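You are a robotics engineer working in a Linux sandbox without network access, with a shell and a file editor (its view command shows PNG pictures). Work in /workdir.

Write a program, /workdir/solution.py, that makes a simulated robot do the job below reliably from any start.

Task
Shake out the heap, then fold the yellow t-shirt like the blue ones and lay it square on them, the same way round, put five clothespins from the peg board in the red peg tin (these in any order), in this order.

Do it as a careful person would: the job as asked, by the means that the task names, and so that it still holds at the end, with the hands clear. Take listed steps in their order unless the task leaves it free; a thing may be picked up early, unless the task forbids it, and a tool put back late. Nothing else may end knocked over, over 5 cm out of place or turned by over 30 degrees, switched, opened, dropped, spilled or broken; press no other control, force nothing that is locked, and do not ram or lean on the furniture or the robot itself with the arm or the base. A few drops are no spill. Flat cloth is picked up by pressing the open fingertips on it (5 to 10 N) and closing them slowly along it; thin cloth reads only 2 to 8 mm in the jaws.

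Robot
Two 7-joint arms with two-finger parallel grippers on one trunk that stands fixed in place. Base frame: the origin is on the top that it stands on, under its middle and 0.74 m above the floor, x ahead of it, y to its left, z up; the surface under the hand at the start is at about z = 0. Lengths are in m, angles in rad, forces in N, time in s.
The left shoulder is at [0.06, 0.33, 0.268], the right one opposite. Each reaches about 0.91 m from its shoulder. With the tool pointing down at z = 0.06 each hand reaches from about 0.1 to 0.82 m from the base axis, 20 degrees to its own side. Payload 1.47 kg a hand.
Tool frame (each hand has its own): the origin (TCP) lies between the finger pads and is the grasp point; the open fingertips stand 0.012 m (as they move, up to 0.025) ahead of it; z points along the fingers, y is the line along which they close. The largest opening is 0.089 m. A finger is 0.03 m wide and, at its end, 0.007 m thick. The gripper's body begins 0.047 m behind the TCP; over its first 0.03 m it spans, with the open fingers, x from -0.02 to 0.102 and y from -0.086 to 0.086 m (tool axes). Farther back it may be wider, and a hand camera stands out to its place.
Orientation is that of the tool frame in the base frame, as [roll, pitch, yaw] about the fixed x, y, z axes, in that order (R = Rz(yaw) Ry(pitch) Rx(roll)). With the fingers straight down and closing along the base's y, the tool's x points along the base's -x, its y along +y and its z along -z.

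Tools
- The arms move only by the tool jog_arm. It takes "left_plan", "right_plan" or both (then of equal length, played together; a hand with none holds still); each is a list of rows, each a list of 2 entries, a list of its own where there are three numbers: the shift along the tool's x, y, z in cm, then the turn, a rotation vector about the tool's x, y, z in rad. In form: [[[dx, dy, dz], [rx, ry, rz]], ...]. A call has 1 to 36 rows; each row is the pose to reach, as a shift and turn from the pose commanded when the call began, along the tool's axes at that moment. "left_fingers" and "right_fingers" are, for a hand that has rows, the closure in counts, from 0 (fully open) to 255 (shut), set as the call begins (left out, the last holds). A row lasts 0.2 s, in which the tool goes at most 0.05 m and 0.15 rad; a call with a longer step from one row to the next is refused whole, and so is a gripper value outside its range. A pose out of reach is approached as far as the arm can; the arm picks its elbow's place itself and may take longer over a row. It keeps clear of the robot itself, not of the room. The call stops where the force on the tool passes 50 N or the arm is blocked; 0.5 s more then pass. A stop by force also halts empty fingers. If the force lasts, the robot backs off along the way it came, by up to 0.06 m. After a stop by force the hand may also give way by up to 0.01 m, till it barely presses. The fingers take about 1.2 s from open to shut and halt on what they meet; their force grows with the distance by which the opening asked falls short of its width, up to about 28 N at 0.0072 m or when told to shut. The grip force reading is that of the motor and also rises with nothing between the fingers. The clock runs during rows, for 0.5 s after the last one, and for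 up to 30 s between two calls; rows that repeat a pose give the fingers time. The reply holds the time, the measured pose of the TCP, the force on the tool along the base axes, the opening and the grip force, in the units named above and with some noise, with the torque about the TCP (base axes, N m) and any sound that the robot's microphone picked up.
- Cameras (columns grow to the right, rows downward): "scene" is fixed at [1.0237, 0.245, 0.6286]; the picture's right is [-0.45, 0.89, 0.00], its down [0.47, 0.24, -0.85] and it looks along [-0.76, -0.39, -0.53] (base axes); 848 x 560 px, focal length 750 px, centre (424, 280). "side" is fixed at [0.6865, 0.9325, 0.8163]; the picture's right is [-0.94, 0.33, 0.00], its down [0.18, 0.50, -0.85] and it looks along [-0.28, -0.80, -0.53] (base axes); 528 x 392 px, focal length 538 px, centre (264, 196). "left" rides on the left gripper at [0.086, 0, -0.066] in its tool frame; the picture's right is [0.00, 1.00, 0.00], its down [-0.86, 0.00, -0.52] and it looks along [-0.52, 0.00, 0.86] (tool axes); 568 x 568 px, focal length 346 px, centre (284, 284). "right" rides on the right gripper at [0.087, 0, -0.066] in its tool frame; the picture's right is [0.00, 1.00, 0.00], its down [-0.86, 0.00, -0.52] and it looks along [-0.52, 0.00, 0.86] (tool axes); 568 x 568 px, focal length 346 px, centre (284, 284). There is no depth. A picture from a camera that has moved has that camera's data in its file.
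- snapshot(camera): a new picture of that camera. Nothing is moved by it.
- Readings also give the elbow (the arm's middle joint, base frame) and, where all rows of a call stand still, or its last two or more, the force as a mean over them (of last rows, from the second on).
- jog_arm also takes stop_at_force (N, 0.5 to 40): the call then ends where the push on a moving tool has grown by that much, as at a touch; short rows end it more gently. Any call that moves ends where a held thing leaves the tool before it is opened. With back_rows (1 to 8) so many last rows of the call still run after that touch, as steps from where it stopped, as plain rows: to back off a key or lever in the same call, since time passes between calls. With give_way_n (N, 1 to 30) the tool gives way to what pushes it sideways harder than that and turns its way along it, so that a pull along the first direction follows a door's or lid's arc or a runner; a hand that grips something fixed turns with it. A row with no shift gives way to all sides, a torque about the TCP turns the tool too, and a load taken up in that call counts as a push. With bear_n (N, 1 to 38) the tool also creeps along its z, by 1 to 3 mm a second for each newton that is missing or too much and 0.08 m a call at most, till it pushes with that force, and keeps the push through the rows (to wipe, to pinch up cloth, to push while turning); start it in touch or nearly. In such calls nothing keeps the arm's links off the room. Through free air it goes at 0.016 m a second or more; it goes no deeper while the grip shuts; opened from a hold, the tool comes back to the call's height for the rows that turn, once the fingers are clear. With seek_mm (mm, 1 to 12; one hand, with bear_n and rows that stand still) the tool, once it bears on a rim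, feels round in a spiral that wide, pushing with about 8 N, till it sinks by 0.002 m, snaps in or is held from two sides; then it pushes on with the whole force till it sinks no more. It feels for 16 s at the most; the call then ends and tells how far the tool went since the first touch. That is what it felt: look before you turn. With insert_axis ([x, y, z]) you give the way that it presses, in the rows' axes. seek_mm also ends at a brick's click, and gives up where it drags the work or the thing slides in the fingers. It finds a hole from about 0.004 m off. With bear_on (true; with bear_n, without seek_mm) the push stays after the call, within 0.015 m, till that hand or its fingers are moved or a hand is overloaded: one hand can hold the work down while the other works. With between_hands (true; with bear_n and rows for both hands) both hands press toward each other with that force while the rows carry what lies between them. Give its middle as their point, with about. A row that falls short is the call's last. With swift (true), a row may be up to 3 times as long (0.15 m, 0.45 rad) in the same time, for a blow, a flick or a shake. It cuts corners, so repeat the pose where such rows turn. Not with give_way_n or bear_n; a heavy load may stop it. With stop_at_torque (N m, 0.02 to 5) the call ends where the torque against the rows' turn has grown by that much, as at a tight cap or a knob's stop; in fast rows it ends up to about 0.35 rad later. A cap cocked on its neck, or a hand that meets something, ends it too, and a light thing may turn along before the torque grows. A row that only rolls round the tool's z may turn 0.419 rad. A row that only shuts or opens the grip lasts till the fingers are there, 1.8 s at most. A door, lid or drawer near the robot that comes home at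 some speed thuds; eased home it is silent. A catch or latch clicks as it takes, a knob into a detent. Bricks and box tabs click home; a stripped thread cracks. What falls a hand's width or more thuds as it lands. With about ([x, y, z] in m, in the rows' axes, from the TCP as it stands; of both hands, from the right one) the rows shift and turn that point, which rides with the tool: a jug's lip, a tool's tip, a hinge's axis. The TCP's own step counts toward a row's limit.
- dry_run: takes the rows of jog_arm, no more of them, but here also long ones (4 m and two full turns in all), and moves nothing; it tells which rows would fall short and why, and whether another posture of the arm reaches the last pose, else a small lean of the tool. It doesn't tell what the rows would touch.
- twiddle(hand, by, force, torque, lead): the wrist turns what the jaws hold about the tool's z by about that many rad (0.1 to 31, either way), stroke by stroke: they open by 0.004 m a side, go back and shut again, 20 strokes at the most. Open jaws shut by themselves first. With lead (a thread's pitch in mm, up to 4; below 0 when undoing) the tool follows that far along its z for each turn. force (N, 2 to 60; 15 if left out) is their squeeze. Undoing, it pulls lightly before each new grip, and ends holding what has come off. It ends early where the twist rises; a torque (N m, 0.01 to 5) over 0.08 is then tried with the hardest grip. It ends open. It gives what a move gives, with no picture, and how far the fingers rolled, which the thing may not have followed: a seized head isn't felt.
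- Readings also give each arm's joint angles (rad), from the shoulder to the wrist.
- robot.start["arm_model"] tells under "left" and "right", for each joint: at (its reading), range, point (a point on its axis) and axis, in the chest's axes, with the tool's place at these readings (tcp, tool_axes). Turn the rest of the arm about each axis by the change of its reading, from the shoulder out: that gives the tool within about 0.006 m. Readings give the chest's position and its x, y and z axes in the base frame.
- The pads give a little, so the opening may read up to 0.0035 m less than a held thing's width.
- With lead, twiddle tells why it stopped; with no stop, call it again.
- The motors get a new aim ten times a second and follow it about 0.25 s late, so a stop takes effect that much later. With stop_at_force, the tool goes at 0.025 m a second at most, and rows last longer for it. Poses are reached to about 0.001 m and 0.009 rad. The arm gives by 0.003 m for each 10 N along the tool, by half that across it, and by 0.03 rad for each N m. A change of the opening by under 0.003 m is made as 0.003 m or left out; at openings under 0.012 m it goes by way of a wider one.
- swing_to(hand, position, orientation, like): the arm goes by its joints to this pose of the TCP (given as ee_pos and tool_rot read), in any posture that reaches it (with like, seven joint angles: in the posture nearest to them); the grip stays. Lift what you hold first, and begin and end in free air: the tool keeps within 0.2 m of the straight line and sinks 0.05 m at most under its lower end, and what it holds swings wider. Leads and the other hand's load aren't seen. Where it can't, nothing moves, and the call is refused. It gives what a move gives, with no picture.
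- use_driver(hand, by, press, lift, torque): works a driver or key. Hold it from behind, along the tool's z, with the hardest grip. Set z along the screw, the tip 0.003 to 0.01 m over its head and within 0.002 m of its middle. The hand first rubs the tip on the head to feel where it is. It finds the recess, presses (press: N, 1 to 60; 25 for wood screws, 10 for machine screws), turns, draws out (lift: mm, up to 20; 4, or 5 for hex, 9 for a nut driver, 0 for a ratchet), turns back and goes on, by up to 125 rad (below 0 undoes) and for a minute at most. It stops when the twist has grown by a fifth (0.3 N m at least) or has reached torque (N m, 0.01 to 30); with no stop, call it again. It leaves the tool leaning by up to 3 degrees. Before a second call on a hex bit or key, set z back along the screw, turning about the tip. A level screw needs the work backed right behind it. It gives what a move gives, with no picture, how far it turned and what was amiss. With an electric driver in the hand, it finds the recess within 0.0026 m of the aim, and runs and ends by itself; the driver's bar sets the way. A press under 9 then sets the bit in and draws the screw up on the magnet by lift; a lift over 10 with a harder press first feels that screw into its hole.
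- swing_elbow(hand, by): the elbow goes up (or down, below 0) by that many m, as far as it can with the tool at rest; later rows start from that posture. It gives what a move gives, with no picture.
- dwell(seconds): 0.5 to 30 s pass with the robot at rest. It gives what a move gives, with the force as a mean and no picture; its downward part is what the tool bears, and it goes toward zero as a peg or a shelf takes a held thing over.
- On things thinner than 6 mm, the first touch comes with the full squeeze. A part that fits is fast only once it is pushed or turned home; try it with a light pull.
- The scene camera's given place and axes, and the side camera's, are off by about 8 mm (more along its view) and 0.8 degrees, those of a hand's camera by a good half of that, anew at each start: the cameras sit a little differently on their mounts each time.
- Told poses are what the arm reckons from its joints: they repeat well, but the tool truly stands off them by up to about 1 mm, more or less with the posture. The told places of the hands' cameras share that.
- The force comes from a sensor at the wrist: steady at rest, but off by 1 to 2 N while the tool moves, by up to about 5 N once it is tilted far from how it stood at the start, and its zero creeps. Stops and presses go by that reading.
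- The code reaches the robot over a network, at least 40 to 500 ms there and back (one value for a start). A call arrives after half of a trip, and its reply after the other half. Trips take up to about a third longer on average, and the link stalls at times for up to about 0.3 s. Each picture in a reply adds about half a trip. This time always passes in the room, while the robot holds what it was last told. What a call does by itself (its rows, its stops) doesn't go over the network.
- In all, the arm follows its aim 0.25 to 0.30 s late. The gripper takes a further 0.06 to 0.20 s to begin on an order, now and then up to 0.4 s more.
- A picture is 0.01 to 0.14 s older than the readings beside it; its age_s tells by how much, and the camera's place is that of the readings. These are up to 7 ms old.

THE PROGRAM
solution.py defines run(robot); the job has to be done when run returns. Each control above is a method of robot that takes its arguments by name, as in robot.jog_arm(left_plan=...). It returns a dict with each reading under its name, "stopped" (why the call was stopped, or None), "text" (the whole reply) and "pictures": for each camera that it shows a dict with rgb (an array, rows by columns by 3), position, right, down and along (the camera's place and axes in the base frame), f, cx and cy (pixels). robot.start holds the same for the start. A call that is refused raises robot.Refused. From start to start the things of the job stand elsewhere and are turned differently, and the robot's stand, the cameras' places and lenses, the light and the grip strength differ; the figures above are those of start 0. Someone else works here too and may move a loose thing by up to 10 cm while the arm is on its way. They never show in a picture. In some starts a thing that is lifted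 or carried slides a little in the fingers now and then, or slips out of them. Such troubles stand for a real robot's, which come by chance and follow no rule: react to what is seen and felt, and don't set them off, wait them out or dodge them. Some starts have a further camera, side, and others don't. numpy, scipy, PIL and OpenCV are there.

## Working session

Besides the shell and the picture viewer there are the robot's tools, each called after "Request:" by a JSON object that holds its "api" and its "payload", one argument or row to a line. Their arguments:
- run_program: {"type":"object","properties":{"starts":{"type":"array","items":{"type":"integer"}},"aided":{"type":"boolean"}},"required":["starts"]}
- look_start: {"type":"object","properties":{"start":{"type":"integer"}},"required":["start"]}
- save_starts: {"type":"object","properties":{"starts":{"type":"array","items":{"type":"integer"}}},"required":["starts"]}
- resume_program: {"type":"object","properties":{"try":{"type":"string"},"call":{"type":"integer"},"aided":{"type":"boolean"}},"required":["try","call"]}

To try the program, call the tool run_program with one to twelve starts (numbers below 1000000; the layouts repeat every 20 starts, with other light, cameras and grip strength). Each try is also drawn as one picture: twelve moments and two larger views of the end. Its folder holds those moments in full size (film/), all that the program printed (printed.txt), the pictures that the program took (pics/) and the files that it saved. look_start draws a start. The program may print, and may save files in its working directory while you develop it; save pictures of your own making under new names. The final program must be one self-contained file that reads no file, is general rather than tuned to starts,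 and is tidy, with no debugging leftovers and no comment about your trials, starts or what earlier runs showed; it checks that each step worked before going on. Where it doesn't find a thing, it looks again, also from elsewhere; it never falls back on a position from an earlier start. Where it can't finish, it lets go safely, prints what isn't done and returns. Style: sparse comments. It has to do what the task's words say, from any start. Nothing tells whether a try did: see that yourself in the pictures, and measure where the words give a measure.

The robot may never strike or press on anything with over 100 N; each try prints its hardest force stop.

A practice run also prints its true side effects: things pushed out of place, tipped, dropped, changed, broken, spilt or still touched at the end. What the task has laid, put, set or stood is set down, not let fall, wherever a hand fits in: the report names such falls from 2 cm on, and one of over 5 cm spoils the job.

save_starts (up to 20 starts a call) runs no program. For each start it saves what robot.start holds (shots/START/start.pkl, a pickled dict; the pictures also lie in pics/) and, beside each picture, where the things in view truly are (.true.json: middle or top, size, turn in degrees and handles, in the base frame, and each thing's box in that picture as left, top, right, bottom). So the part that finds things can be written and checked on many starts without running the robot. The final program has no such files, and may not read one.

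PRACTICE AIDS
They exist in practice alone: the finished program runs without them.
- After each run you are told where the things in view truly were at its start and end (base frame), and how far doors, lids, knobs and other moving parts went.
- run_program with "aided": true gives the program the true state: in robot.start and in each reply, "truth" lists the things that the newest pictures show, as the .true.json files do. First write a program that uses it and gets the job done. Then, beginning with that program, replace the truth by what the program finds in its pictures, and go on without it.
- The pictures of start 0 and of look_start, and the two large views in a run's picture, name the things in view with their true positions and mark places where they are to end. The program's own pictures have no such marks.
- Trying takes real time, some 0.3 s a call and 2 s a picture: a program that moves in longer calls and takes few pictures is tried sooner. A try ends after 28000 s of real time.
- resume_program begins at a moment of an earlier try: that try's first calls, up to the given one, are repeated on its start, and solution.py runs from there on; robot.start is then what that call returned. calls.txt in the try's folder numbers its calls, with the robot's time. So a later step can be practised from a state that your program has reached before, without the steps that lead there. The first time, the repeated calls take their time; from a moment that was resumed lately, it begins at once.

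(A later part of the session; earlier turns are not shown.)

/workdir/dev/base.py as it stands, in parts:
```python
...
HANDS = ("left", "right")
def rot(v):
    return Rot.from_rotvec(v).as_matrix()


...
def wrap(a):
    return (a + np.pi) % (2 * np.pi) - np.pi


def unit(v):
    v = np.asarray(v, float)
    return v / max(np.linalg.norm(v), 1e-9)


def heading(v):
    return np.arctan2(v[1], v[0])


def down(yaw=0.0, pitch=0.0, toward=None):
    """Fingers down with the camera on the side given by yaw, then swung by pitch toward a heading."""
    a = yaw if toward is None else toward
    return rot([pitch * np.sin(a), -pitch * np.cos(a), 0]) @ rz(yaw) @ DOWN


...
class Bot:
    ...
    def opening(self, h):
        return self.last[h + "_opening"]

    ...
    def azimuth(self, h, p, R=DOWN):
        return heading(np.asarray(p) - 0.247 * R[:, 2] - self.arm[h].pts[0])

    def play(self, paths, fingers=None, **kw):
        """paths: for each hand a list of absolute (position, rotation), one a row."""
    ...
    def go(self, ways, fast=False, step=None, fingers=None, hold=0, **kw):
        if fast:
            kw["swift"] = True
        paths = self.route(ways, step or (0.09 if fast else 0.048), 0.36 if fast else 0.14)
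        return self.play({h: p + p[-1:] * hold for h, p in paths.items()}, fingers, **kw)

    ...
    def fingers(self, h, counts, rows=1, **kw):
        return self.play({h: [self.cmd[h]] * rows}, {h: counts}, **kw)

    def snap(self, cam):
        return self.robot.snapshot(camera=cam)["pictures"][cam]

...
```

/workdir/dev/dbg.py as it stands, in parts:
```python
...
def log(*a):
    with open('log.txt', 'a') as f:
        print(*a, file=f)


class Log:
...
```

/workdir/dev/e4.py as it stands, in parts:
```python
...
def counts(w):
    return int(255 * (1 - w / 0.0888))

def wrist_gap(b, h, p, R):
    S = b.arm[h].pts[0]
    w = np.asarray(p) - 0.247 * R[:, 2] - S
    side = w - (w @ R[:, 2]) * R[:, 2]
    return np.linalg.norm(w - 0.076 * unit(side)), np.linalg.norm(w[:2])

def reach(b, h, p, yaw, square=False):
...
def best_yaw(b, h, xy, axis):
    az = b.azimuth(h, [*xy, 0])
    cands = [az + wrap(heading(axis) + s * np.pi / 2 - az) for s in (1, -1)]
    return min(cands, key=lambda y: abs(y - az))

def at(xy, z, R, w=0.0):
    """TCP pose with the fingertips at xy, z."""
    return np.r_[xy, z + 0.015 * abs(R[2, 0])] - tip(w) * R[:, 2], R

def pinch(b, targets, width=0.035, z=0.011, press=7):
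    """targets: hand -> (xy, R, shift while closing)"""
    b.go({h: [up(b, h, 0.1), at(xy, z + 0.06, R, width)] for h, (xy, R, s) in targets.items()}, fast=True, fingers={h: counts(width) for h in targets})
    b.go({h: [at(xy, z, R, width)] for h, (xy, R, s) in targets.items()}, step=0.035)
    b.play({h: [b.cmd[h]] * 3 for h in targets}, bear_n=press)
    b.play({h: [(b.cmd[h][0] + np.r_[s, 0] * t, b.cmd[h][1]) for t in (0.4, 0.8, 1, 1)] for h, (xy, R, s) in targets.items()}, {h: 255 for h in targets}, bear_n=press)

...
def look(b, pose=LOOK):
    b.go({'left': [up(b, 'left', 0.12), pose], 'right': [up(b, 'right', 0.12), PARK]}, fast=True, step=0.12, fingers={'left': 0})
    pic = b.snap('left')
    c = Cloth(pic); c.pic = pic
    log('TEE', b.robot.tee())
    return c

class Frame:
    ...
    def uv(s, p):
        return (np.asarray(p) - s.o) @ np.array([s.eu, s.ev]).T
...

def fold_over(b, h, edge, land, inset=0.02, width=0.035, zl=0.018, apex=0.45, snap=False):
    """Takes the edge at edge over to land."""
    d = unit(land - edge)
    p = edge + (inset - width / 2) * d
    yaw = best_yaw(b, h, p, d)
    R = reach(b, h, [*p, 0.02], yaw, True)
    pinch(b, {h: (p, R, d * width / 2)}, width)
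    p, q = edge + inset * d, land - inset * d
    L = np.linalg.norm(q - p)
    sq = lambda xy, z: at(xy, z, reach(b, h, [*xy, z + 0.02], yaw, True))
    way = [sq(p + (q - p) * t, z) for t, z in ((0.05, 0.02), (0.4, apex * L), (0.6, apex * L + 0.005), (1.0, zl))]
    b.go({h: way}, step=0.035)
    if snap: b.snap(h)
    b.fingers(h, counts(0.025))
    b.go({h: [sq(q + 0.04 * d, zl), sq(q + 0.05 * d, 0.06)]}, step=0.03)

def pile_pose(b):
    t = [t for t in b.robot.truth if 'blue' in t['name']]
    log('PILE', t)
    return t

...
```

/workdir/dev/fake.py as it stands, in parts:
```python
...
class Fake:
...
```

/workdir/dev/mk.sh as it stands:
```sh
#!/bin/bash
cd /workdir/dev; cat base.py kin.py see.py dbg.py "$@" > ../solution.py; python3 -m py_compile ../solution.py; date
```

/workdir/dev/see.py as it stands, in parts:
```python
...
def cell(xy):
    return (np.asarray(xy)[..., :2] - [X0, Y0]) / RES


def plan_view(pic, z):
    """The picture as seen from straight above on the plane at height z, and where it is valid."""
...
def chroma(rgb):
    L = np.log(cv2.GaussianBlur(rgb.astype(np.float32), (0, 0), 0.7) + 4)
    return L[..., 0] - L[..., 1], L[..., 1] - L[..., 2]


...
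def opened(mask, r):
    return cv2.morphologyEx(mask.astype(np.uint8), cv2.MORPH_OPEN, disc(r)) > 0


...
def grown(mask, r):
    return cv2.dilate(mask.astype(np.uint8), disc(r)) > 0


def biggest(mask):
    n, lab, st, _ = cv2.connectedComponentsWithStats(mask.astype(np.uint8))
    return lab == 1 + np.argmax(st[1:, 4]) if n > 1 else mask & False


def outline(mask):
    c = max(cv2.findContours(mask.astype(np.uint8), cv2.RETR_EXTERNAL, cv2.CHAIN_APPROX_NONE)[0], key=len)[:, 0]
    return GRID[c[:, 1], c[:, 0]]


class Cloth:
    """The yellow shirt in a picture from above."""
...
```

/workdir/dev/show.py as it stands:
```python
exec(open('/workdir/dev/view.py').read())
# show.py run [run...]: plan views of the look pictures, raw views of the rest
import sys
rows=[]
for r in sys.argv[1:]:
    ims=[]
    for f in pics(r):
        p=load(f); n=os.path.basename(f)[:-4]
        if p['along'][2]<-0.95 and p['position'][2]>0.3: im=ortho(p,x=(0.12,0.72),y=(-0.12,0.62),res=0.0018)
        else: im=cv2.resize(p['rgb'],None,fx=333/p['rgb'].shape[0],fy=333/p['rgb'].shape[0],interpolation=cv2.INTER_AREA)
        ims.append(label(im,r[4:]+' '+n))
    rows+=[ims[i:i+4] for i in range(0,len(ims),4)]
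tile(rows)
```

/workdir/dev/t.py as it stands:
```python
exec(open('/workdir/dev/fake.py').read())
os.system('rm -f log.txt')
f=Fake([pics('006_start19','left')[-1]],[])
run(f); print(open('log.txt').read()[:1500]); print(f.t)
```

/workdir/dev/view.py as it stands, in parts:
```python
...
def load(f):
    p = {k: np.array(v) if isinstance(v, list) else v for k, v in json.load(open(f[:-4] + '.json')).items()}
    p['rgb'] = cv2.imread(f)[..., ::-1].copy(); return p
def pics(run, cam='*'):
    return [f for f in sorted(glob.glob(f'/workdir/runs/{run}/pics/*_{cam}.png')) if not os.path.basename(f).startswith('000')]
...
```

View /workdir/tmp/a.png

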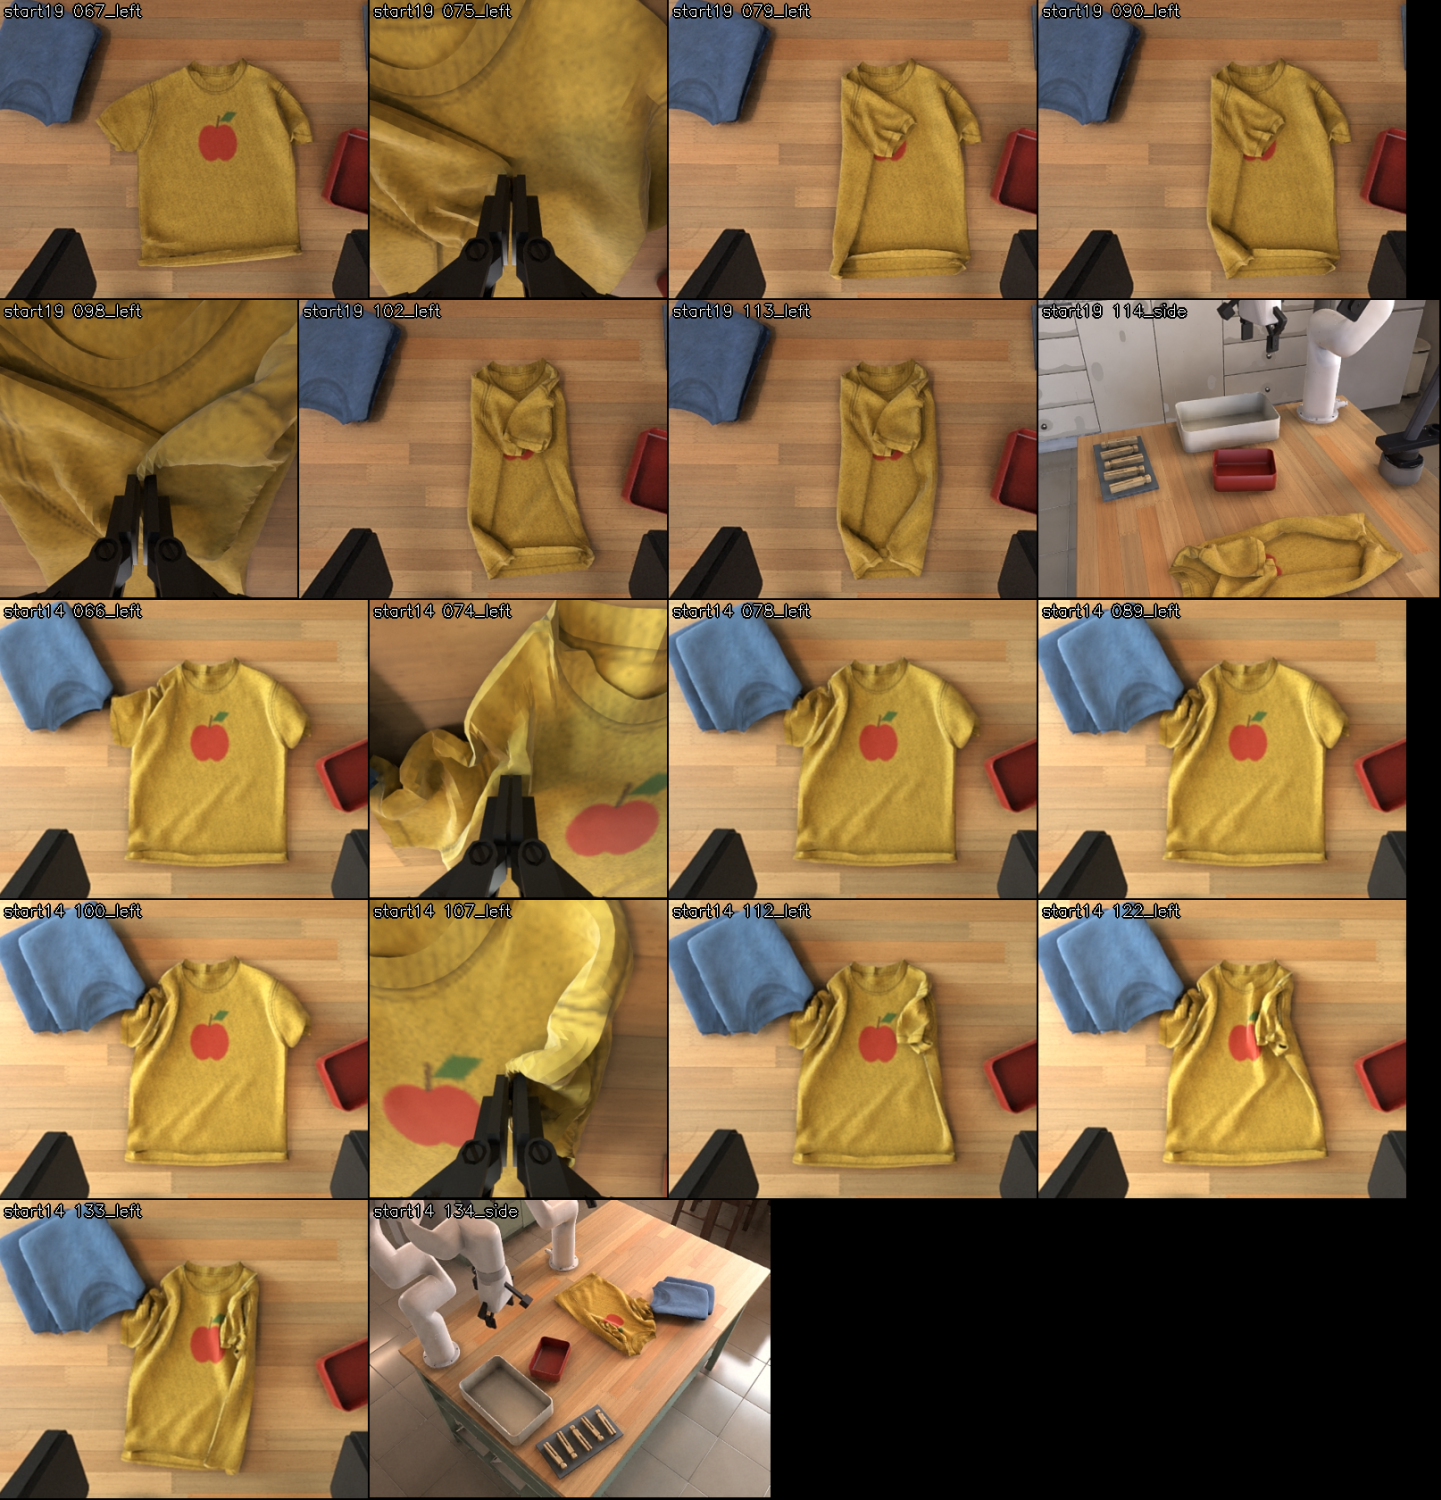

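```bash
cd /workdir/dev && python3 - <<'E'
s=open('e4.py').read()
s=s[:s.index('def pile_pose')]
s+='''
def rect(mask):
    (cx, cy), (w, l), a = cv2.minAreaRect(outline(mask).astype(np.float32))
    ev = np.array([np.cos(np.radians(a)), np.sin(np.radians(a))])
    if l > w: ev = np.array([-ev[1], ev[0]])
    return np.array([cx, cy]), ev, min(w, l), max(w, l)

def over(xy, z=0.47):
    R = down(0, 0.546)
    return np.r_[xy, z] - R @ [0.086, 0, -0.066], R

def find_pile(b):
    xy = np.array([0.5, 0.47])
    for _ in range(2):
        b.go({'left': [over(xy)]}, fast=True, step=0.12, fingers={'left': 0})
        rgb, ok = plan_view(b.snap('left'), 0.038)
        rg, gb = chroma(rgb)
        m = biggest(opened(ok & (rg < -0.15) & (gb < -0.1), 2))
        xy, ev, w, l = rect(m)
        log('pile', xy, ev, w, l)
    return xy, ev * -np.sign(ev[0]), w, l

def carry(b, h, p, d, to, dto, z0, z1, L):
    """Fold edge at p with the packet along d; laid with the fold edge at to and the packet along dto."""
    width, inset = 0.05, 0.03
    c = p + (inset - width / 2) * d
    yaw = best_yaw(b, h, c, d)
    yaw2 = yaw + wrap(heading(dto) - heading(d))
    pinch(b, {h: (c, reach(b, h, [*c, 0.02], yaw, True), d * width / 2)}, width, z=z0 + 0.025)
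    sq = lambda xy, z, y: at(xy, z, reach(b, h, [*xy, z + 0.02], y, True))
    L -= inset
    p = p + inset * d
    b.go({h: [sq(p + d * L * (1 - np.cos(t)), z0 + 0.01 + L * np.sin(t), yaw) for t in (0.5, 1.0, 1.5)] + [sq(p + d * L, 0.1 + L, yaw)]}, step=0.04)
    b.snap('side'); b.snap('scene')
    q = to + inset * dto
    b.go({h: [sq(q + dto * (L + 0.015), 0.1 + L, yaw2)]}, step=0.04, hold=2)
    b.snap('side')
    b.go({h: [sq(q + dto * (L + 0.015) * (1 - np.cos(t)), z1 + 0.012 + L * np.sin(t) * (0.85 + 0.1 * t / 1.57), yaw2) for t in (1.57, 1.2, 0.8, 0.4, 0.0)]}, step=0.03)
    b.snap('side')
    b.fingers(h, counts(0.04))
    b.go({h: [sq(q - 0.04 * dto, z1 + 0.03, yaw2), sq(q - 0.05 * dto, z1 + 0.08, yaw2)]}, step=0.03)

def run(robot):
    robot = Log(robot)
    b = Bot(robot)
    h = 'left'
    pc, pv, pw, pl = find_pile(b)
    c = look(b); F = Frame(c)
    log('frame', F.o, F.ev, F.length)
    W = 0.088
    for k in (-1, 1):
        u, v = F.uv(c.edge).T
        i = np.argmax(np.where(abs(v - 0.025) < 0.004, k * u, -1))
        fold_over(b, h, c.edge[i], F.xy(2 * k * W - u[i], v[i]))
        c = look(b)
        u, v = F.uv(c.edge).T
        i = np.argmax(np.where(v > 0.2, k * u + 0.3 * v, -1))
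        fold_over(b, h, c.edge[i], F.xy(2 * k * W - u[i], v[i]), zl=0.024)
        c = look(b)
    u, v = F.uv(c.edge).T
    i = np.argmax(np.where(abs(u) < 0.005, v, -1))
    fold_over(b, h, c.edge[i], F.xy(0, 0.0), zl=0.024, snap=True)
    c = look(b)
    b.snap('side')
    cc, cv, w, l = rect(c.mask)
    cv *= -np.sign(cv @ F.ev)
    log('packet', cc, cv, w, l)
    carry(b, h, cc - cv * l / 2, cv, pc - pv * l / 2, pv, 0.0, 0.042, l)
    look(b, over(pc))
    b.snap('side')
'''
open('e5.py','w').write(s)
E
./mk.sh model.py e5.py; python3 t.py | grep  "MISS\|pile\|Error\|packet"; grep pile /workdir/tmp/log.txt; python3 - <<'E'
import json
print([t['name'] for t in json.load(open('/workdir/shots/19/pics/000_side.true.json'))] if isinstance(json.load(open('/workdir/shots/19/pics/000_side.true.json')),list) else json.load(open('/workdir/shots/19/pics/000_side.true.json')).keys())
E
grep PILE ../runs/007_start19/log.txt | cut -c1-900
```

```text
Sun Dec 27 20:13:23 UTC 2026
pile [0.583 0.518] [-0.941  0.337] 0.17690075933933258 0.20776957273483276
pile [0.583 0.518] [-0.941  0.337] 0.17690075933933258 0.20776957273483276
pile [0.583 0.518] [-0.941  0.337] 0.17690075933933258 0.20776957273483276
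pile [0.583 0.518] [-0.941  0.337] 0.17690075933933258 0.20776957273483276
dict_keys(['time_s', 'things'])
PILE []
```

```bash
cd /workdir/dev && python3 - <<'E'
import json,glob
for s in (19,2,7):
  seen=set()
  for f in glob.glob(f'/workdir/shots/{s}/pics/*.true.json'):
    for t in json.load(open(f))['things']:
        if t['name'] not in seen and 'peg' not in t['name'] and 'pin' not in t['name'] and 'yellow' not in t['name'] and 'tub' not in t['name']: seen.add(t['name']); print(s,t)
exec(open('/workdir/dev/view.py').read()); exec(open('/workdir/dev/see.py').read())
p=load(pics('006_start19','left')[-1])
rgb,ok=plan_view(p,0.038); rg,gb=chroma(rgb)
c=np.rint(cell([0.58,0.52])).astype(int)
print(rg[c[0],c[1]-60:c[1]+60:6].round(2)); print(gb[c[0],c[1]-60:c[1]+60:6].round(2))
E
```

```text
[ 0.33  0.3   0.17 -0.17 -0.18 -0.21 -0.2  -0.21 -0.19 -0.21 -0.18 -0.15
 -0.19 -0.18 -0.18 -0.18 -0.18 -0.17 -0.06  0.29]
[ 0.39  0.42  0.18 -0.22 -0.24 -0.26 -0.27 -0.25 -0.25 -0.26 -0.25 -0.25
 -0.23 -0.26 -0.25 -0.25 -0.23 -0.22 -0.2   0.28]
```

```bash
cd /workdir/dev && python3 - <<'E'
s=open('e5.py').read()
s=s.replace("m = biggest(opened(ok & (rg < -0.15) & (gb < -0.1), 2))","m = biggest(opened(ok & (rg + gb < -0.25), 2))\n        m = biggest(opened(grown(m, 6) & (rg + gb < 0.05), 2))")
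open('e5.py','w').write(s)
E
./mk.sh model.py e5.py; python3 t.py | grep  "MISS\|pile\|Error\|packet"
```

```text
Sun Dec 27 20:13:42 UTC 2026
pile [0.583 0.521] [-0.938  0.347] 0.18591050803661346 0.21746514737606049
pile [0.583 0.521] [-0.938  0.347] 0.18591050803661346 0.21746514737606049
```

Request:
{"api": "resume_program", "payload": {
  "try": "006_start19",
  "call": 50,
  "aided": true
}}

```text
start 19: the program ran to its end; ended at 191 s after 69 calls; force stops 0; side effects: peg tin was pushed out of place; picture: runs/009_start19/film.png
truly, at the start (base frame, m): yellow t-shirt middle [0.531, 0.143, 0.032], its own corners (two of the hem, then the upper outer ends) [[0.535, 0.064, 0.001], [0.527, 0.136, 0.001], [0.629, 0.192, 0.001], [0.454, 0.088, 0.001]], the middle of its top edge [0.554, 0.227, 0.006], 20% lying open; clothespin middle [0.652, -0.236, 0.016], turned 5.0 degrees; peg tin top [0.334, -0.109, 0.004], turned 117.0 degrees; clothespin middle [0.656, -0.33, 0.016], turned 0.0 degrees; clothespin middle [0.644, -0.142, 0.016], turned -172.0 degrees; clothespin middle [0.655, -0.188, 0.016], turned -179.0 degrees; clothespin middle [0.659, -0.282, 0.016], turned -174.0 degrees; washing tub middle [0.356, -0.317, 0.035], turned -2.0 degrees; red peg tin middle [0.334, -0.109, 0.025], turned 117.0 degrees; peg board middle [0.654, -0.236, 0.004], turned -176.0 degrees
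truly, at the end (base frame, m): yellow t-shirt middle [0.309, 0.184, 0.017], its own corners (two of the hem, then the upper outer ends) [[0.18, 0.203, 0.017], [0.194, 0.174, 0.013], [0.357, 0.169, 0.016], [0.445, 0.223, 0.002]], the middle of its top edge [0.222, 0.176, 0.011], 34% lying open; clothespin middle [0.652, -0.236, 0.016], turned 5.0 degrees; peg tin top [0.376, -0.099, 0.004], turned 164.0 degrees; clothespin middle [0.656, -0.33, 0.016], turned 0.0 degrees; clothespin middle [0.644, -0.142, 0.016], turned -172.0 degrees; clothespin middle [0.655, -0.188, 0.016], turned -179.0 degrees; clothespin middle [0.659, -0.282, 0.016], turned -174.0 degrees; washing tub middle [0.356, -0.317, 0.035], turned -2.0 degrees; red peg tin middle [0.376, -0.099, 0.025], turned 164.0 degrees; folded blue t-shirt middle [0.58, 0.518, 0.031], turned 71.0 degrees; folded blue t-shirt middle [0.585, 0.524, 0.01], turned 69.0 degrees
```

```bash
cd /workdir/dev; python3 show.py 009_start19; grep -h "pile\|packet\|STOP" ../runs/009_start19/log.txt | cut -c1-250; grep -A1 "=255" ../runs/009_start19/log.txt | grep " o=" | cut -c1-90
```

```text
pile [0.581 0.522] [-0.949  0.316] 0.1808823049068451 0.2169322371482849
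pile [0.582 0.523] [-0.944  0.329] 0.18471074104309082 0.21674151718616486
packet [0.303 0.197] [-0.999 -0.041] 0.23421302437782288 0.2933536171913147
      l p=[0.224, 0.3114, 0.0299] o=0.0019 F=[0.3, 1.7, 7.4] q=[-0.023, -0.209, 0.11, 2.92
      l p=[0.4495, 0.396, 0.0272] o=0.0 F=[-0.6, 1.0, 4.4] q=[0.066, 0.168, -0.222, 2.531,
      l p=[0.2079, 0.0293, 0.0279] o=0.0025 F=[0.0, -1.8, 6.0] q=[0.524, 0.009, 0.588, 2.7
      l p=[0.4402, 0.0122, 0.0271] o=0.0025 F=[-1.1, -1.2, 5.2] q=[0.304, 0.44, 0.391, 2.1
      l p=[0.5698, 0.1758, 0.0263] o=0.0015 F=[1.4, -0.3, 5.4] q=[0.148, 0.51, 0.152, 1.98
      l p=[0.4204, 0.202, 0.0363] o=0.0 F=[-0.3, -0.3, 0.1] q=[0.157, 0.108, 0.18, 2.566, 
```

View /workdir/tmp/a.png

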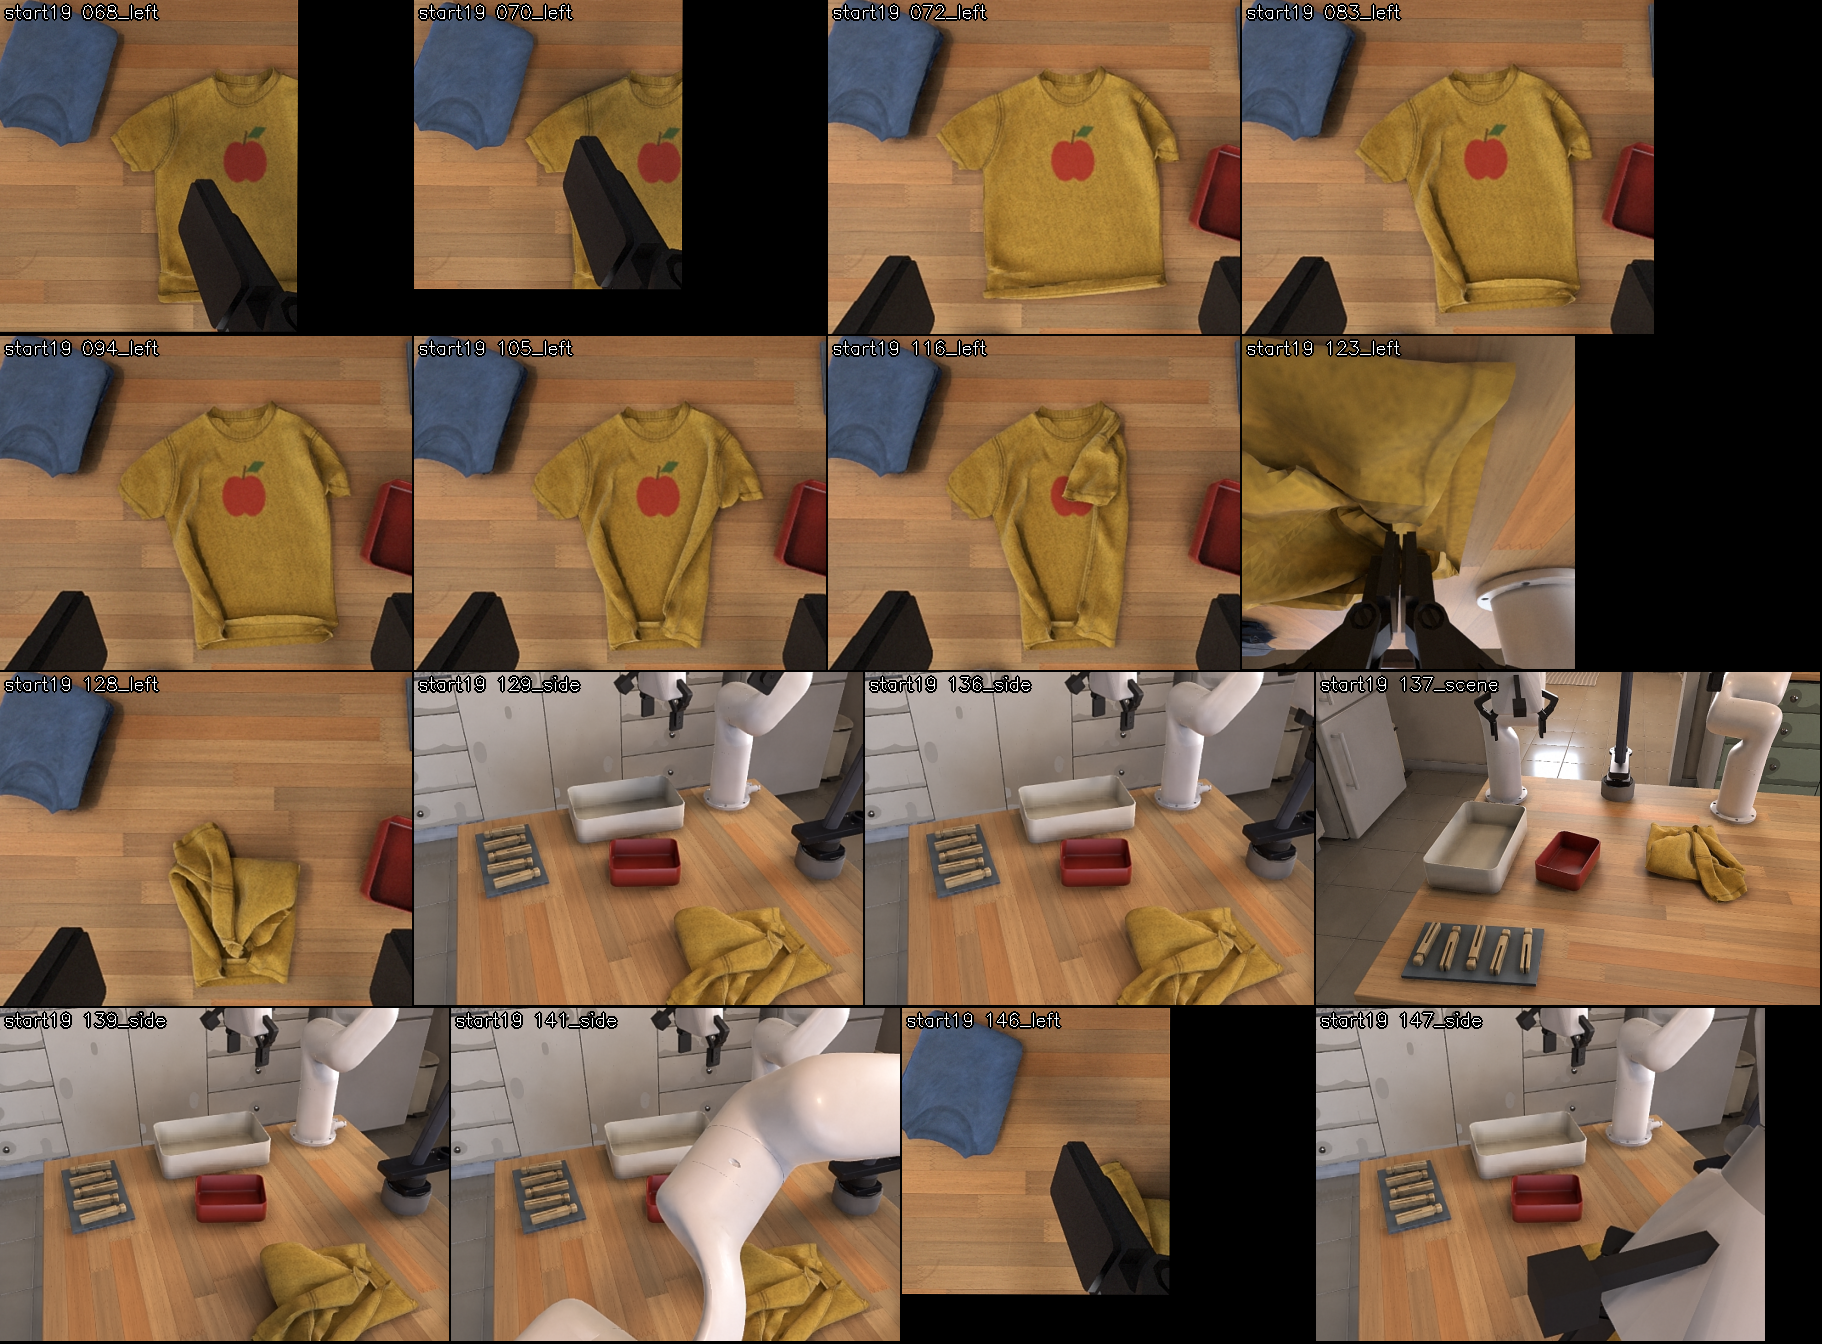

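```bash
cd /workdir/dev && python3 - <<'E'
s=open('e5.py').read()
a=s.index('def fold_over'); z=s.index('def rect')
s=s[:a]+'''def fold_over(b, h, edge, land, inset=0.028, width=0.042, zl=0.018, apex=0.45):
    d = unit(land - edge)
    for k in range(3):
        p = edge + (inset - width / 2) * d
        yaw = best_yaw(b, h, p, d)
        pinch(b, {h: (p, reach(b, h, [*p, 0.02], yaw, True), d * width / 2)}, width)
        if b.opening(h) > 0.001: break
        inset += 0.01
    p, q = edge + inset * d, land - inset * d
    L = np.linalg.norm(q - p)
    sq = lambda xy, z: at(xy, z, reach(b, h, [*xy, z + 0.02], yaw, True))
    b.go({h: [sq(p + (q - p) * t, z) for t, z in ((0.05, 0.02), (0.4, apex * L), (0.6, apex * L + 0.005), (1.0, zl))]}, step=0.035)
    b.fingers(h, counts(0.025))
    b.go({h: [sq(q + 0.04 * d, zl), sq(q + 0.05 * d, 0.06)]}, step=0.03)

def leaning(b, h, p, yaw, pitch):
    R0, az = down(yaw, pitch), b.azimuth(h, p)
    for k in range(27):
        for s in (1, -1):
            R = rot(0.05 * s * k * np.array([np.sin(az), -np.cos(az), 0])) @ R0
            d, r = wrist_gap(b, h, p, R)
            if 0.185 < d < 0.625 and r > 0.16:
                return R
    return R0

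def half_fold(b, c, F, inset=0.035, width=0.05):
    u, v = F.uv(c.edge).T
    d = -F.ev
    sides = {k: np.median(u[(k * u > 0.04) & (v > 0.28) & (v < 0.37)]) for k in (-1, 1)}
    hem = np.median(v[(abs(u) < 0.07) & (v < 0.1)])
    top = v.max()
    line = (top + hem) / 2 - 0.008
    log('half', sides, hem, top)
    T, P, Q, Y = {}, {}, {}, {}
    for h, k in (('left', -1), ('right', 1)):
        uu = sides[k] - k * 0.02
        vv = v[abs(u - uu) < 0.004].max()
        Y[h] = heading(k * F.eu)
        P[h], Q[h] = F.xy(uu, vv - inset), F.xy(uu, 2 * line - vv + inset)
        p = P[h] - d * width / 2
        T[h] = (p, reach(b, h, [*p, 0.02], Y[h], True) if 0 else down(Y[h], -0.15), d * width / 2)
    b.go({'left': [([0.5, 0.36, 0.2], down(Y['left']))], 'right': [([0.5, -0.05, 0.2], down(Y['right']))]}, fast=True)
    pinch(b, T, width, z=0.02)
    b.snap('scene')
    L = np.linalg.norm(P['left'] - Q['left'])
    sq = lambda h, xy, z: at(xy, z, leaning(b, h, [*xy, z + 0.02], Y[h], -0.15))
    b.go({h: [sq(h, P[h] + (Q[h] - P[h]) * t, z) for t, z in ((0.03, 0.025), (0.42, 0.44 * L), (0.55, 0.45 * L))] for h in HANDS}, step=0.035)
    b.snap('scene')
    b.go({h: [sq(h, Q[h], 0.028)] for h in HANDS}, step=0.03)
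    b.play({h: [b.cmd[h]] for h in HANDS}, {h: counts(0.03) for h in HANDS})
    b.go({h: [sq(h, Q[h] + 0.035 * d, 0.026), sq(h, Q[h] + 0.04 * d, 0.08)] for h in HANDS}, step=0.03)
    b.go({'left': [([0.3, 0.3, 0.25], down(0.8))], 'right': [([0.3, -0.05, 0.25], down(-0.5))]}, fast=True)

'''+s[z:]
a=s.index("    u, v = F.uv(c.edge).T\n    i = np.argmax(np.where(abs(u) < 0.005")
s=s[:a]+'''    half_fold(b, c, F)
    c = look(b)
    b.snap('scene')
'''
s=s.replace("    pc, pv, pw, pl = find_pile(b)\n","").replace("zl=0.024)","zl=0.024)").replace("        c = look(b)\n        u, v = F.uv(c.edge).T\n        i = np.argmax(np.where(v > 0.2","        c = look(b)\n        u, v = F.uv(c.edge).T\n        i = np.argmax(np.where(v > 0.2")
open('e6.py','w').write(s)
E
./mk.sh model.py e6.py; cat > t.py <<'E'
exec(open('/workdir/dev/fake.py').read())
os.system('rm -f log.txt')
f=Fake([pics('006_start19','left')[-1]]*4+[pics('007_start19','left')[-1]],[])
run(f); print(open('log.txt').read()[-2500:]); print(f.t)
E
python3 t.py | cut -c1-170
```

```text
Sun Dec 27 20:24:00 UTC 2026
1.49] ez=0.563
      r p=[0.572, 0.1027, 0.0429] o=0.05014588235294118 F=[0.0, 0.0, 0.0] q=[0.65, 0.83, 0.03, 1.39, 0.13, 0.83, 2.16] ez=0.4781
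[43] jog_arm real=1 t=58.8 bear_n=7 left_plan=4 left_fingers=255 right_plan=4 right_fingers=255
      l p=[0.5491, 0.2551, 0.0429] o=0.004 F=[0.0, 0.0, 0.0] q=[0.08, 0.37, 0.03, 2.16, 0.24, 0.61, 1.48] ez=0.563
      r p=[0.547, 0.1028, 0.0429] o=0.004 F=[0.0, 0.0, 0.0] q=[0.67, 0.77, 0.03, 1.51, 0.14, 0.78, 2.18] ez=0.4781
[44] snapshot real=1 t=None camera=scene
[45] jog_arm real=1 t=61.3 left_plan=9 right_plan=9
      l p=[0.3569, 0.2564, 0.1842] o=0.004 F=[0.0, 0.0, 0.0] q=[0.16, -0.55, -0.01, 2.68, 0.17, 0.99, 1.63] ez=0.563
      r p=[0.3565, 0.1028, 0.1842] o=0.004 F=[0.0, 0.0, 0.0] q=[0.93, 0.14, 0.01, 2.03, 0.12, 0.85, 2.44] ez=0.4781
[46] snapshot real=1 t=None camera=scene
[47] jog_arm real=1 t=63.4 left_plan=7 right_plan=7
      l p=[0.2093, 0.2517, 0.0522] o=0.004 F=[0.0, 0.0, 0.0] q=[0.39, -0.36, -0.0, 2.95, 0.11, 0.94, 1.9] ez=0.563
      r p=[0.2007, 0.1033, 0.055] o=0.004 F=[0.0, 0.0, 0.0] q=[1.23, 0.19, 0.02, 2.43, 0.12, 0.39, 2.72] ez=0.4781
[48] jog_arm real=1 t=64.3 left_plan=1 left_fingers=168 right_plan=1 right_fingers=168
      l p=[0.2093, 0.2517, 0.0522] o=0.030296470588235296 F=[0.0, 0.0, 0.0] q=[0.39, -0.36, -0.01, 2.95, 0.11, 0.94, 1.9] ez=0.563
      r p=[0.2007, 0.1033, 0.055] o=0.030296470588235296 F=[0.0, 0.0, 0.0] q=[1.23, 0.19, 0.02, 2.43, 0.12, 0.39, 2.72] ez=0.4781
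[49] jog_arm real=1 t=65.8 left_plan=4 right_plan=4
      l p=[0.1702, 0.249, 0.1051] o=0.030296470588235296 F=[0.0, 0.0, 0.0] q=[0.53, -0.6, -0.0, 2.93, 0.06, 1.28, 2.1] ez=0.563
      r p=[0.1607, 0.1034, 0.107] o=0.030296470588235296 F=[0.0, 0.0, 0.0] q=[1.33, 0.03, 0.0, 2.44, 0.07, 0.53, 2.85] ez=0.4781
[50] jog_arm real=1 t=67.3 swift=True left_plan=4 right_plan=4
      l p=[0.3, 0.3, 0.25] o=0.030296470588235296 F=[0.0, 0.0, 0.0] q=[0.14, -0.85, -0.01, 2.65, -0.01, 1.34, 0.93] ez=0.563
      r p=[0.3, -0.0501, 0.25] o=0.030296470588235296 F=[0.0, 0.0, 0.0] q=[0.87, -0.35, -0.01, 2.33, -0.0, 1.16, 1.36] ez=0.4781
[51] jog_arm real=1 t=68.8 swift=True left_plan=4 left_fingers=0 right_plan=4
      l p=[0.35, 0.17, 0.5] o=0.0888 F=[0.0, 0.0, 0.0] q=[0.6, -0.73, 0.08, 2.05, -0.28, 1.38, 0.66] ez=0.563
      r p=[0.3, -0.2201, 0.3] o=0.030296470588235296 F=[0.0, 0.0, 0.0] q=[0.44, -0.75, -0.01, 2.46, -0.01, 1.43, 0.14] ez=0.4781
[52] snapshot real=1 t=None camera=left
TEE None
[53] snapshot real=1 t=None camera=scene

68.8
```

Request:
{"api": "resume_program", "payload": {
  "try": "006_start19",
  "call": 50,
  "aided": true
}}

```text
start 19: the program ran to its end; ended at 167 s after 53 calls; force stops 0; side effects: peg tin was pushed out of place; picture: runs/010_start19/film.png
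truly, at the start (base frame, m): yellow t-shirt middle [0.531, 0.143, 0.032], its own corners (two of the hem, then the upper outer ends) [[0.535, 0.064, 0.001], [0.527, 0.136, 0.001], [0.629, 0.192, 0.001], [0.454, 0.088, 0.001]], the middle of its top edge [0.554, 0.227, 0.006], 20% lying open; clothespin middle [0.652, -0.236, 0.016], turned 5.0 degrees; peg tin top [0.334, -0.109, 0.004], turned 117.0 degrees; clothespin middle [0.656, -0.33, 0.016], turned 0.0 degrees; clothespin middle [0.644, -0.142, 0.016], turned -172.0 degrees; clothespin middle [0.655, -0.188, 0.016], turned -179.0 degrees; clothespin middle [0.659, -0.282, 0.016], turned -174.0 degrees; washing tub middle [0.356, -0.317, 0.035], turned -2.0 degrees; red peg tin middle [0.334, -0.109, 0.025], turned 117.0 degrees; peg board middle [0.654, -0.236, 0.004], turned -176.0 degrees
truly, at the end (base frame, m): yellow t-shirt middle [0.269, 0.178, 0.015], its own corners (two of the hem, then the upper outer ends) [[0.17, 0.192, 0.016], [0.18, 0.179, 0.005], [0.31, 0.173, 0.011], [0.296, 0.179, 0.019]], the middle of its top edge [0.185, 0.185, 0.03], 27% lying open; clothespin middle [0.652, -0.236, 0.016], turned 5.0 degrees; peg tin top [0.376, -0.099, 0.004], turned 164.0 degrees; clothespin middle [0.656, -0.33, 0.016], turned 0.0 degrees; clothespin middle [0.644, -0.142, 0.016], turned -172.0 degrees; clothespin middle [0.655, -0.188, 0.016], turned -179.0 degrees; clothespin middle [0.659, -0.282, 0.016], turned -174.0 degrees; washing tub middle [0.356, -0.317, 0.035], turned -2.0 degrees; red peg tin middle [0.376, -0.099, 0.025], turned 164.0 degrees
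```

```bash
cd /workdir/dev; python3 show.py 010_start19; grep -h "half\|STOP\|meet\|short" ../runs/010_start19/log.txt | cut -c1-250; grep -A2 "=255" ../runs/010_start19/log.txt | grep " o=" | cut -c1-90; tail -2 ../runs/010_start19/log.txt | cut -c1-400
```

```text
half {-1: np.float64(-0.09600041075149765), 1: np.float64(0.08999964863215339)} -0.030000352847561404 0.40999964219822316
      l p=[0.2187, 0.3048, 0.0301] o=0.0028 F=[-0.5, 1.0, 5.0] q=[-0.075, -0.227, 0.199, 2
      l p=[0.4497, 0.3881, 0.0277] o=0.0025 F=[-0.5, 1.6, 6.8] q=[-0.017, 0.162, -0.126, 2
      l p=[0.2143, 0.0376, 0.0272] o=0.0037 F=[-0.1, -1.5, 5.1] q=[0.394, -0.002, 0.691, 2
      l p=[0.4529, 0.0293, 0.0271] o=0.0037 F=[-0.9, 1.1, 9.2] q=[0.208, 0.454, 0.447, 2.1
      l p=[0.5408, 0.2593, 0.0327] o=0.0019 F=[-0.8, 0.3, 3.7] q=[-0.443, 0.431, 0.541, 2.
      r p=[0.5541, 0.1121, 0.0337] o=0.0031 F=[0.7, -0.1, 3.3] q=[0.25, 0.932, 0.621, 1.43
TEE {'name': 'yellow t-shirt', 'centre': [0.269, 0.178, 0.015], 'corners': [[0.349, 0.281, 0.013], [0.163, 0.248, 0.005], [0.143, 0.099, 0.008], [0.344, 0.083, 0.017]], 'top_z': 0.045, 'own_corners': [[0.17, 0.192, 0.016], [0.18, 0.179, 0.005], [0.31, 0.173, 0.011], [0.296, 0.179, 0.019]], 'lies_open': 0.27, 'neck': [0.185, 0.185, 0.03]}
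[53] snapshot real=336 t=None camera=scene
```

View /workdir/tmp/a.png

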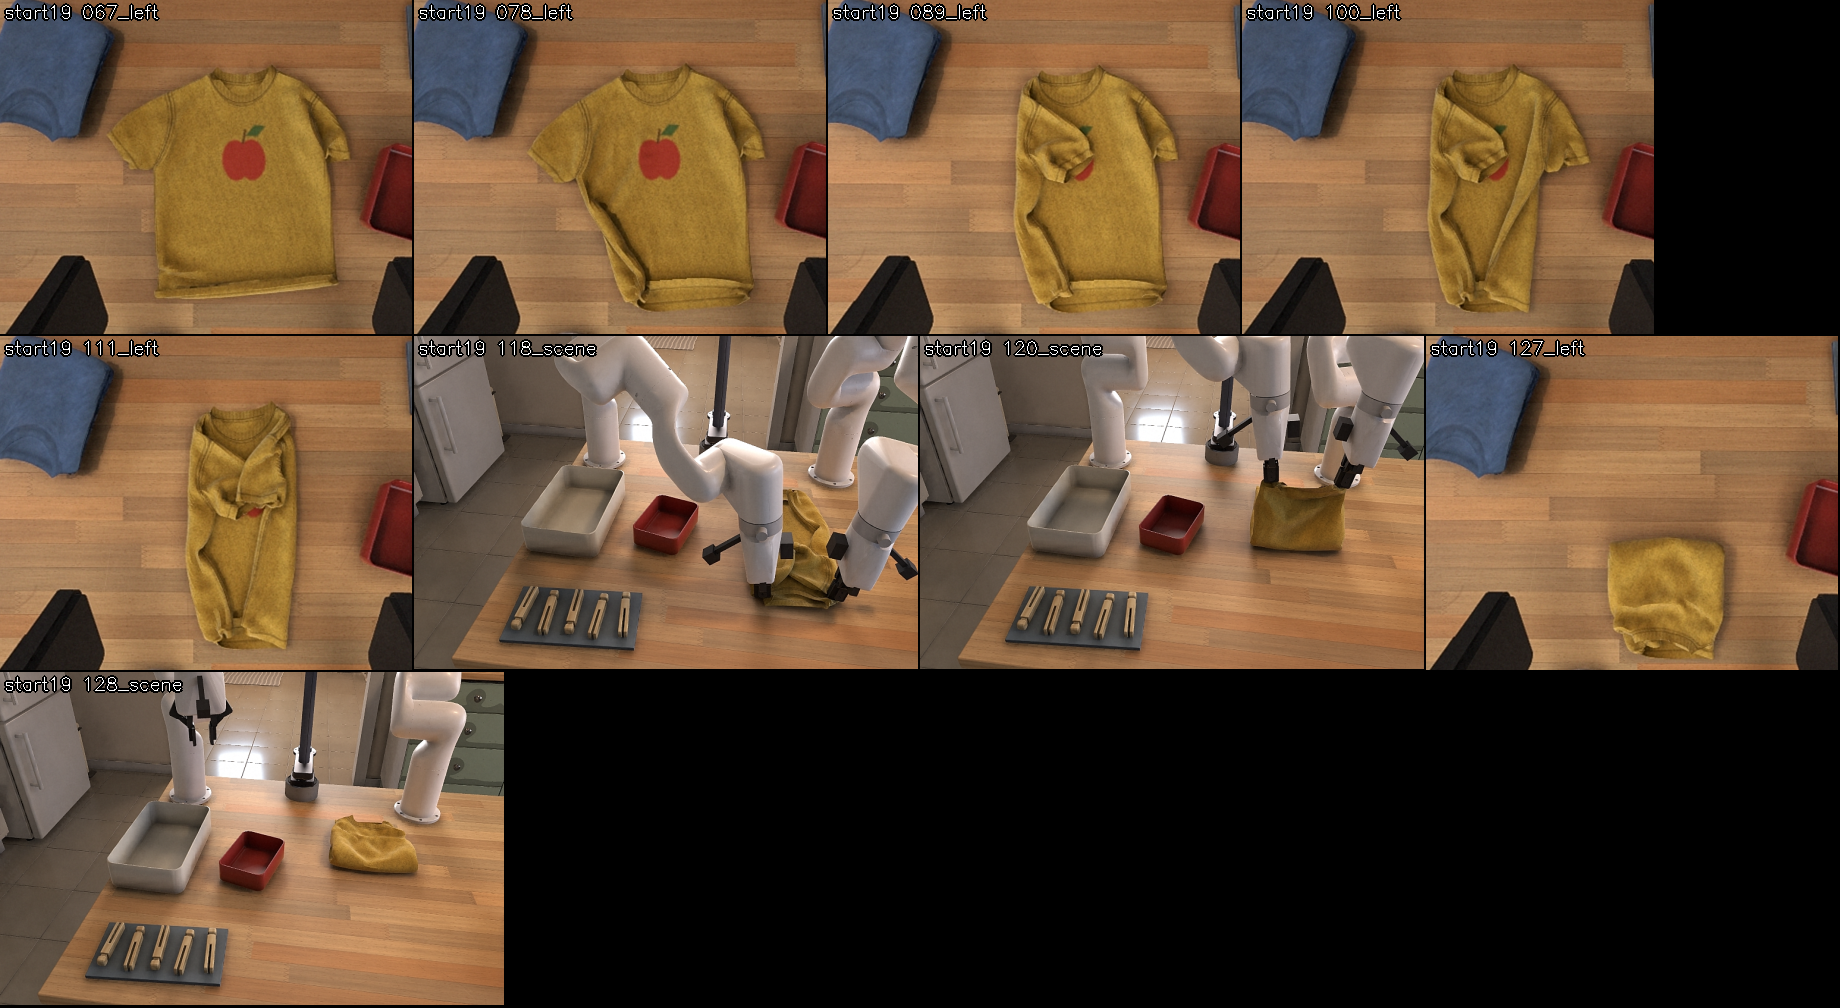

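```bash
cd /workdir/dev && tail -3 ../runs/010_start19/calls.txt | cut -c1-150; python3 - <<'E'
s=open('e6.py').read()
s=s[:s.index('def run(robot)')]
s+='''
def packet(b, pose=None):
    c = look(b, pose or over([0.33, 0.28]))
    c = Cloth(c.pic, 0.015)
    cc, cv, w, l = rect(c.mask)
    if abs(cv[0]) < 0.7: cv, w, l = np.array([cv[1], -cv[0]]), l, w
    cv = cv * -np.sign(cv[0])
    log('packet', cc, cv, w, l)
    return c, cc, cv, w, l

def slide(b, h, p, yaw, q, yaw2, press=5):
    sq = lambda xy, z, y: at(xy, z, down(y), 0.089)
    b.go({h: [sq(p, 0.1, yaw)]}, fast=True, fingers={h: 0})
    b.go({h: [sq(p, 0.035, yaw)]})
    b.play({h: [b.cmd[h]] * 8}, bear_n=press)
    z = b.cmd[h][0][2]
    b.go({h: [(np.r_[q, z], down(yaw2))]}, step=0.015, bear_n=press)

def tow(b, h, corner, d, to, dto, via):
    width, inset = 0.06, 0.045
    c = corner + (inset - width / 2) * d
    yaw = best_yaw(b, h, c, d)
    yaw2 = yaw + wrap(heading(dto) - heading(d))
    pinch(b, {h: (c, reach(b, h, [*c, 0.02], yaw, True), d * width / 2)}, width, z=0.02)
    sq = lambda xy, z, y: at(xy, z, reach(b, h, [*xy, z + 0.02], y, True))
    q = to + inset * dto
    b.go({h: [sq(corner + (inset - 0.01) * d, 0.03, yaw), sq(via + 0.035 * dto, 0.075, yaw2), sq((via + q) / 2, 0.07, yaw2)]}, step=0.025)
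    b.snap('scene'); b.snap(h)
    b.go({h: [sq(q, 0.056, yaw2)]}, step=0.025)
    b.fingers(h, counts(0.04))
    b.go({h: [sq(q - 0.04 * dto, 0.065, yaw2), sq(q - 0.05 * dto, 0.12, yaw2)]}, step=0.03)

def run(robot):
    robot = Log(robot)
    b = Bot(robot)
    h = 'left'
    pc, pv, pw, pl = np.array([0.582, 0.523]), np.array([-0.944, 0.329]), 0.185, 0.217
    pn = np.array([pv[1], -pv[0]])
    diag = unit(-pv * pl + pn * pw)
    via = pc + pv * pl / 2 - pn * pw / 2
    c, cc, cv, w, l = packet(b)
    slide(b, h, cc, heading(-cv), via - 0.175 * diag, heading(-pv))
    c, cc, cv, w, l = packet(b)
    cn = np.array([cv[1], -cv[0]])
    d = -unit(-cv * l + cn * w)
    corner = c.edge[np.argmin(c.edge @ d)]
    tow(b, h, corner, d, pc + diag * 0.135, -diag, via)
    packet(b, over(pc))
'''
open('e7.py','w').write(s)
E
./mk.sh model.py e7.py; cat > t.py <<'E'
exec(open('/workdir/dev/fake.py').read())
os.system('rm -f log.txt')
f=Fake([pics('010_start19','left')[-1]],[])
run(f); print(open('log.txt').read()[-500:]); print(f.t)
E
python3 t.py | cut -c1-170
```

```text
101 167.2 s jog_arm
102 167.3 s snapshot
103 167.4 s snapshot
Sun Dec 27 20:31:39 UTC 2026
  MISS left [0.263 0.262 0.047] 0.005 [ 0.32 -0.54  0.    3.13 -0.    0.55  0.2 ]
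  MISS left [0.266 0.277 0.047] 0.009 [ 0.25 -0.55  0.    3.13 -0.    0.55  0.11]
  MISS left [0.268 0.291 0.047] 0.011 [ 0.18 -0.56  0.    3.13 -0.    0.55  0.02]
  MISS left [0.27  0.306 0.047] 0.011 [ 0.12 -0.56  0.    3.13 -0.    0.55 -0.07]
  MISS left [0.272 0.32  0.047] 0.008 [ 0.05 -0.55  0.    3.13 -0.    0.55 -0.16]
0, 0.0, 0.0] q=[-0.36, 0.95, 0.0, 0.85, -0.0, 1.34, -1.56] ez=0.563
[19] jog_arm real=0 t=28.3 swift=True left_plan=5 left_fingers=0 right_plan=5
      l p=[0.5428, 0.523, 0.3689] o=0.0888 F=[0.0, 0.0, 0.0] q=[-0.44, -0.23, -0.01, 2.07, 0.31, 0.82, -0.61] ez=0.563
      r p=[0.3, -0.22, 0.3] o=0.0888 F=[0.0, 0.0, 0.0] q=[0.43, -0.75, -0.0, 2.46, -0.0, 1.43, 0.13] ez=0.4781
[20] snapshot real=0 t=None camera=left
TEE None
packet [0.252 0.189] [-1.    0.02] 0.20363926887512207 0.21271748840808868

28.299999999999997
```

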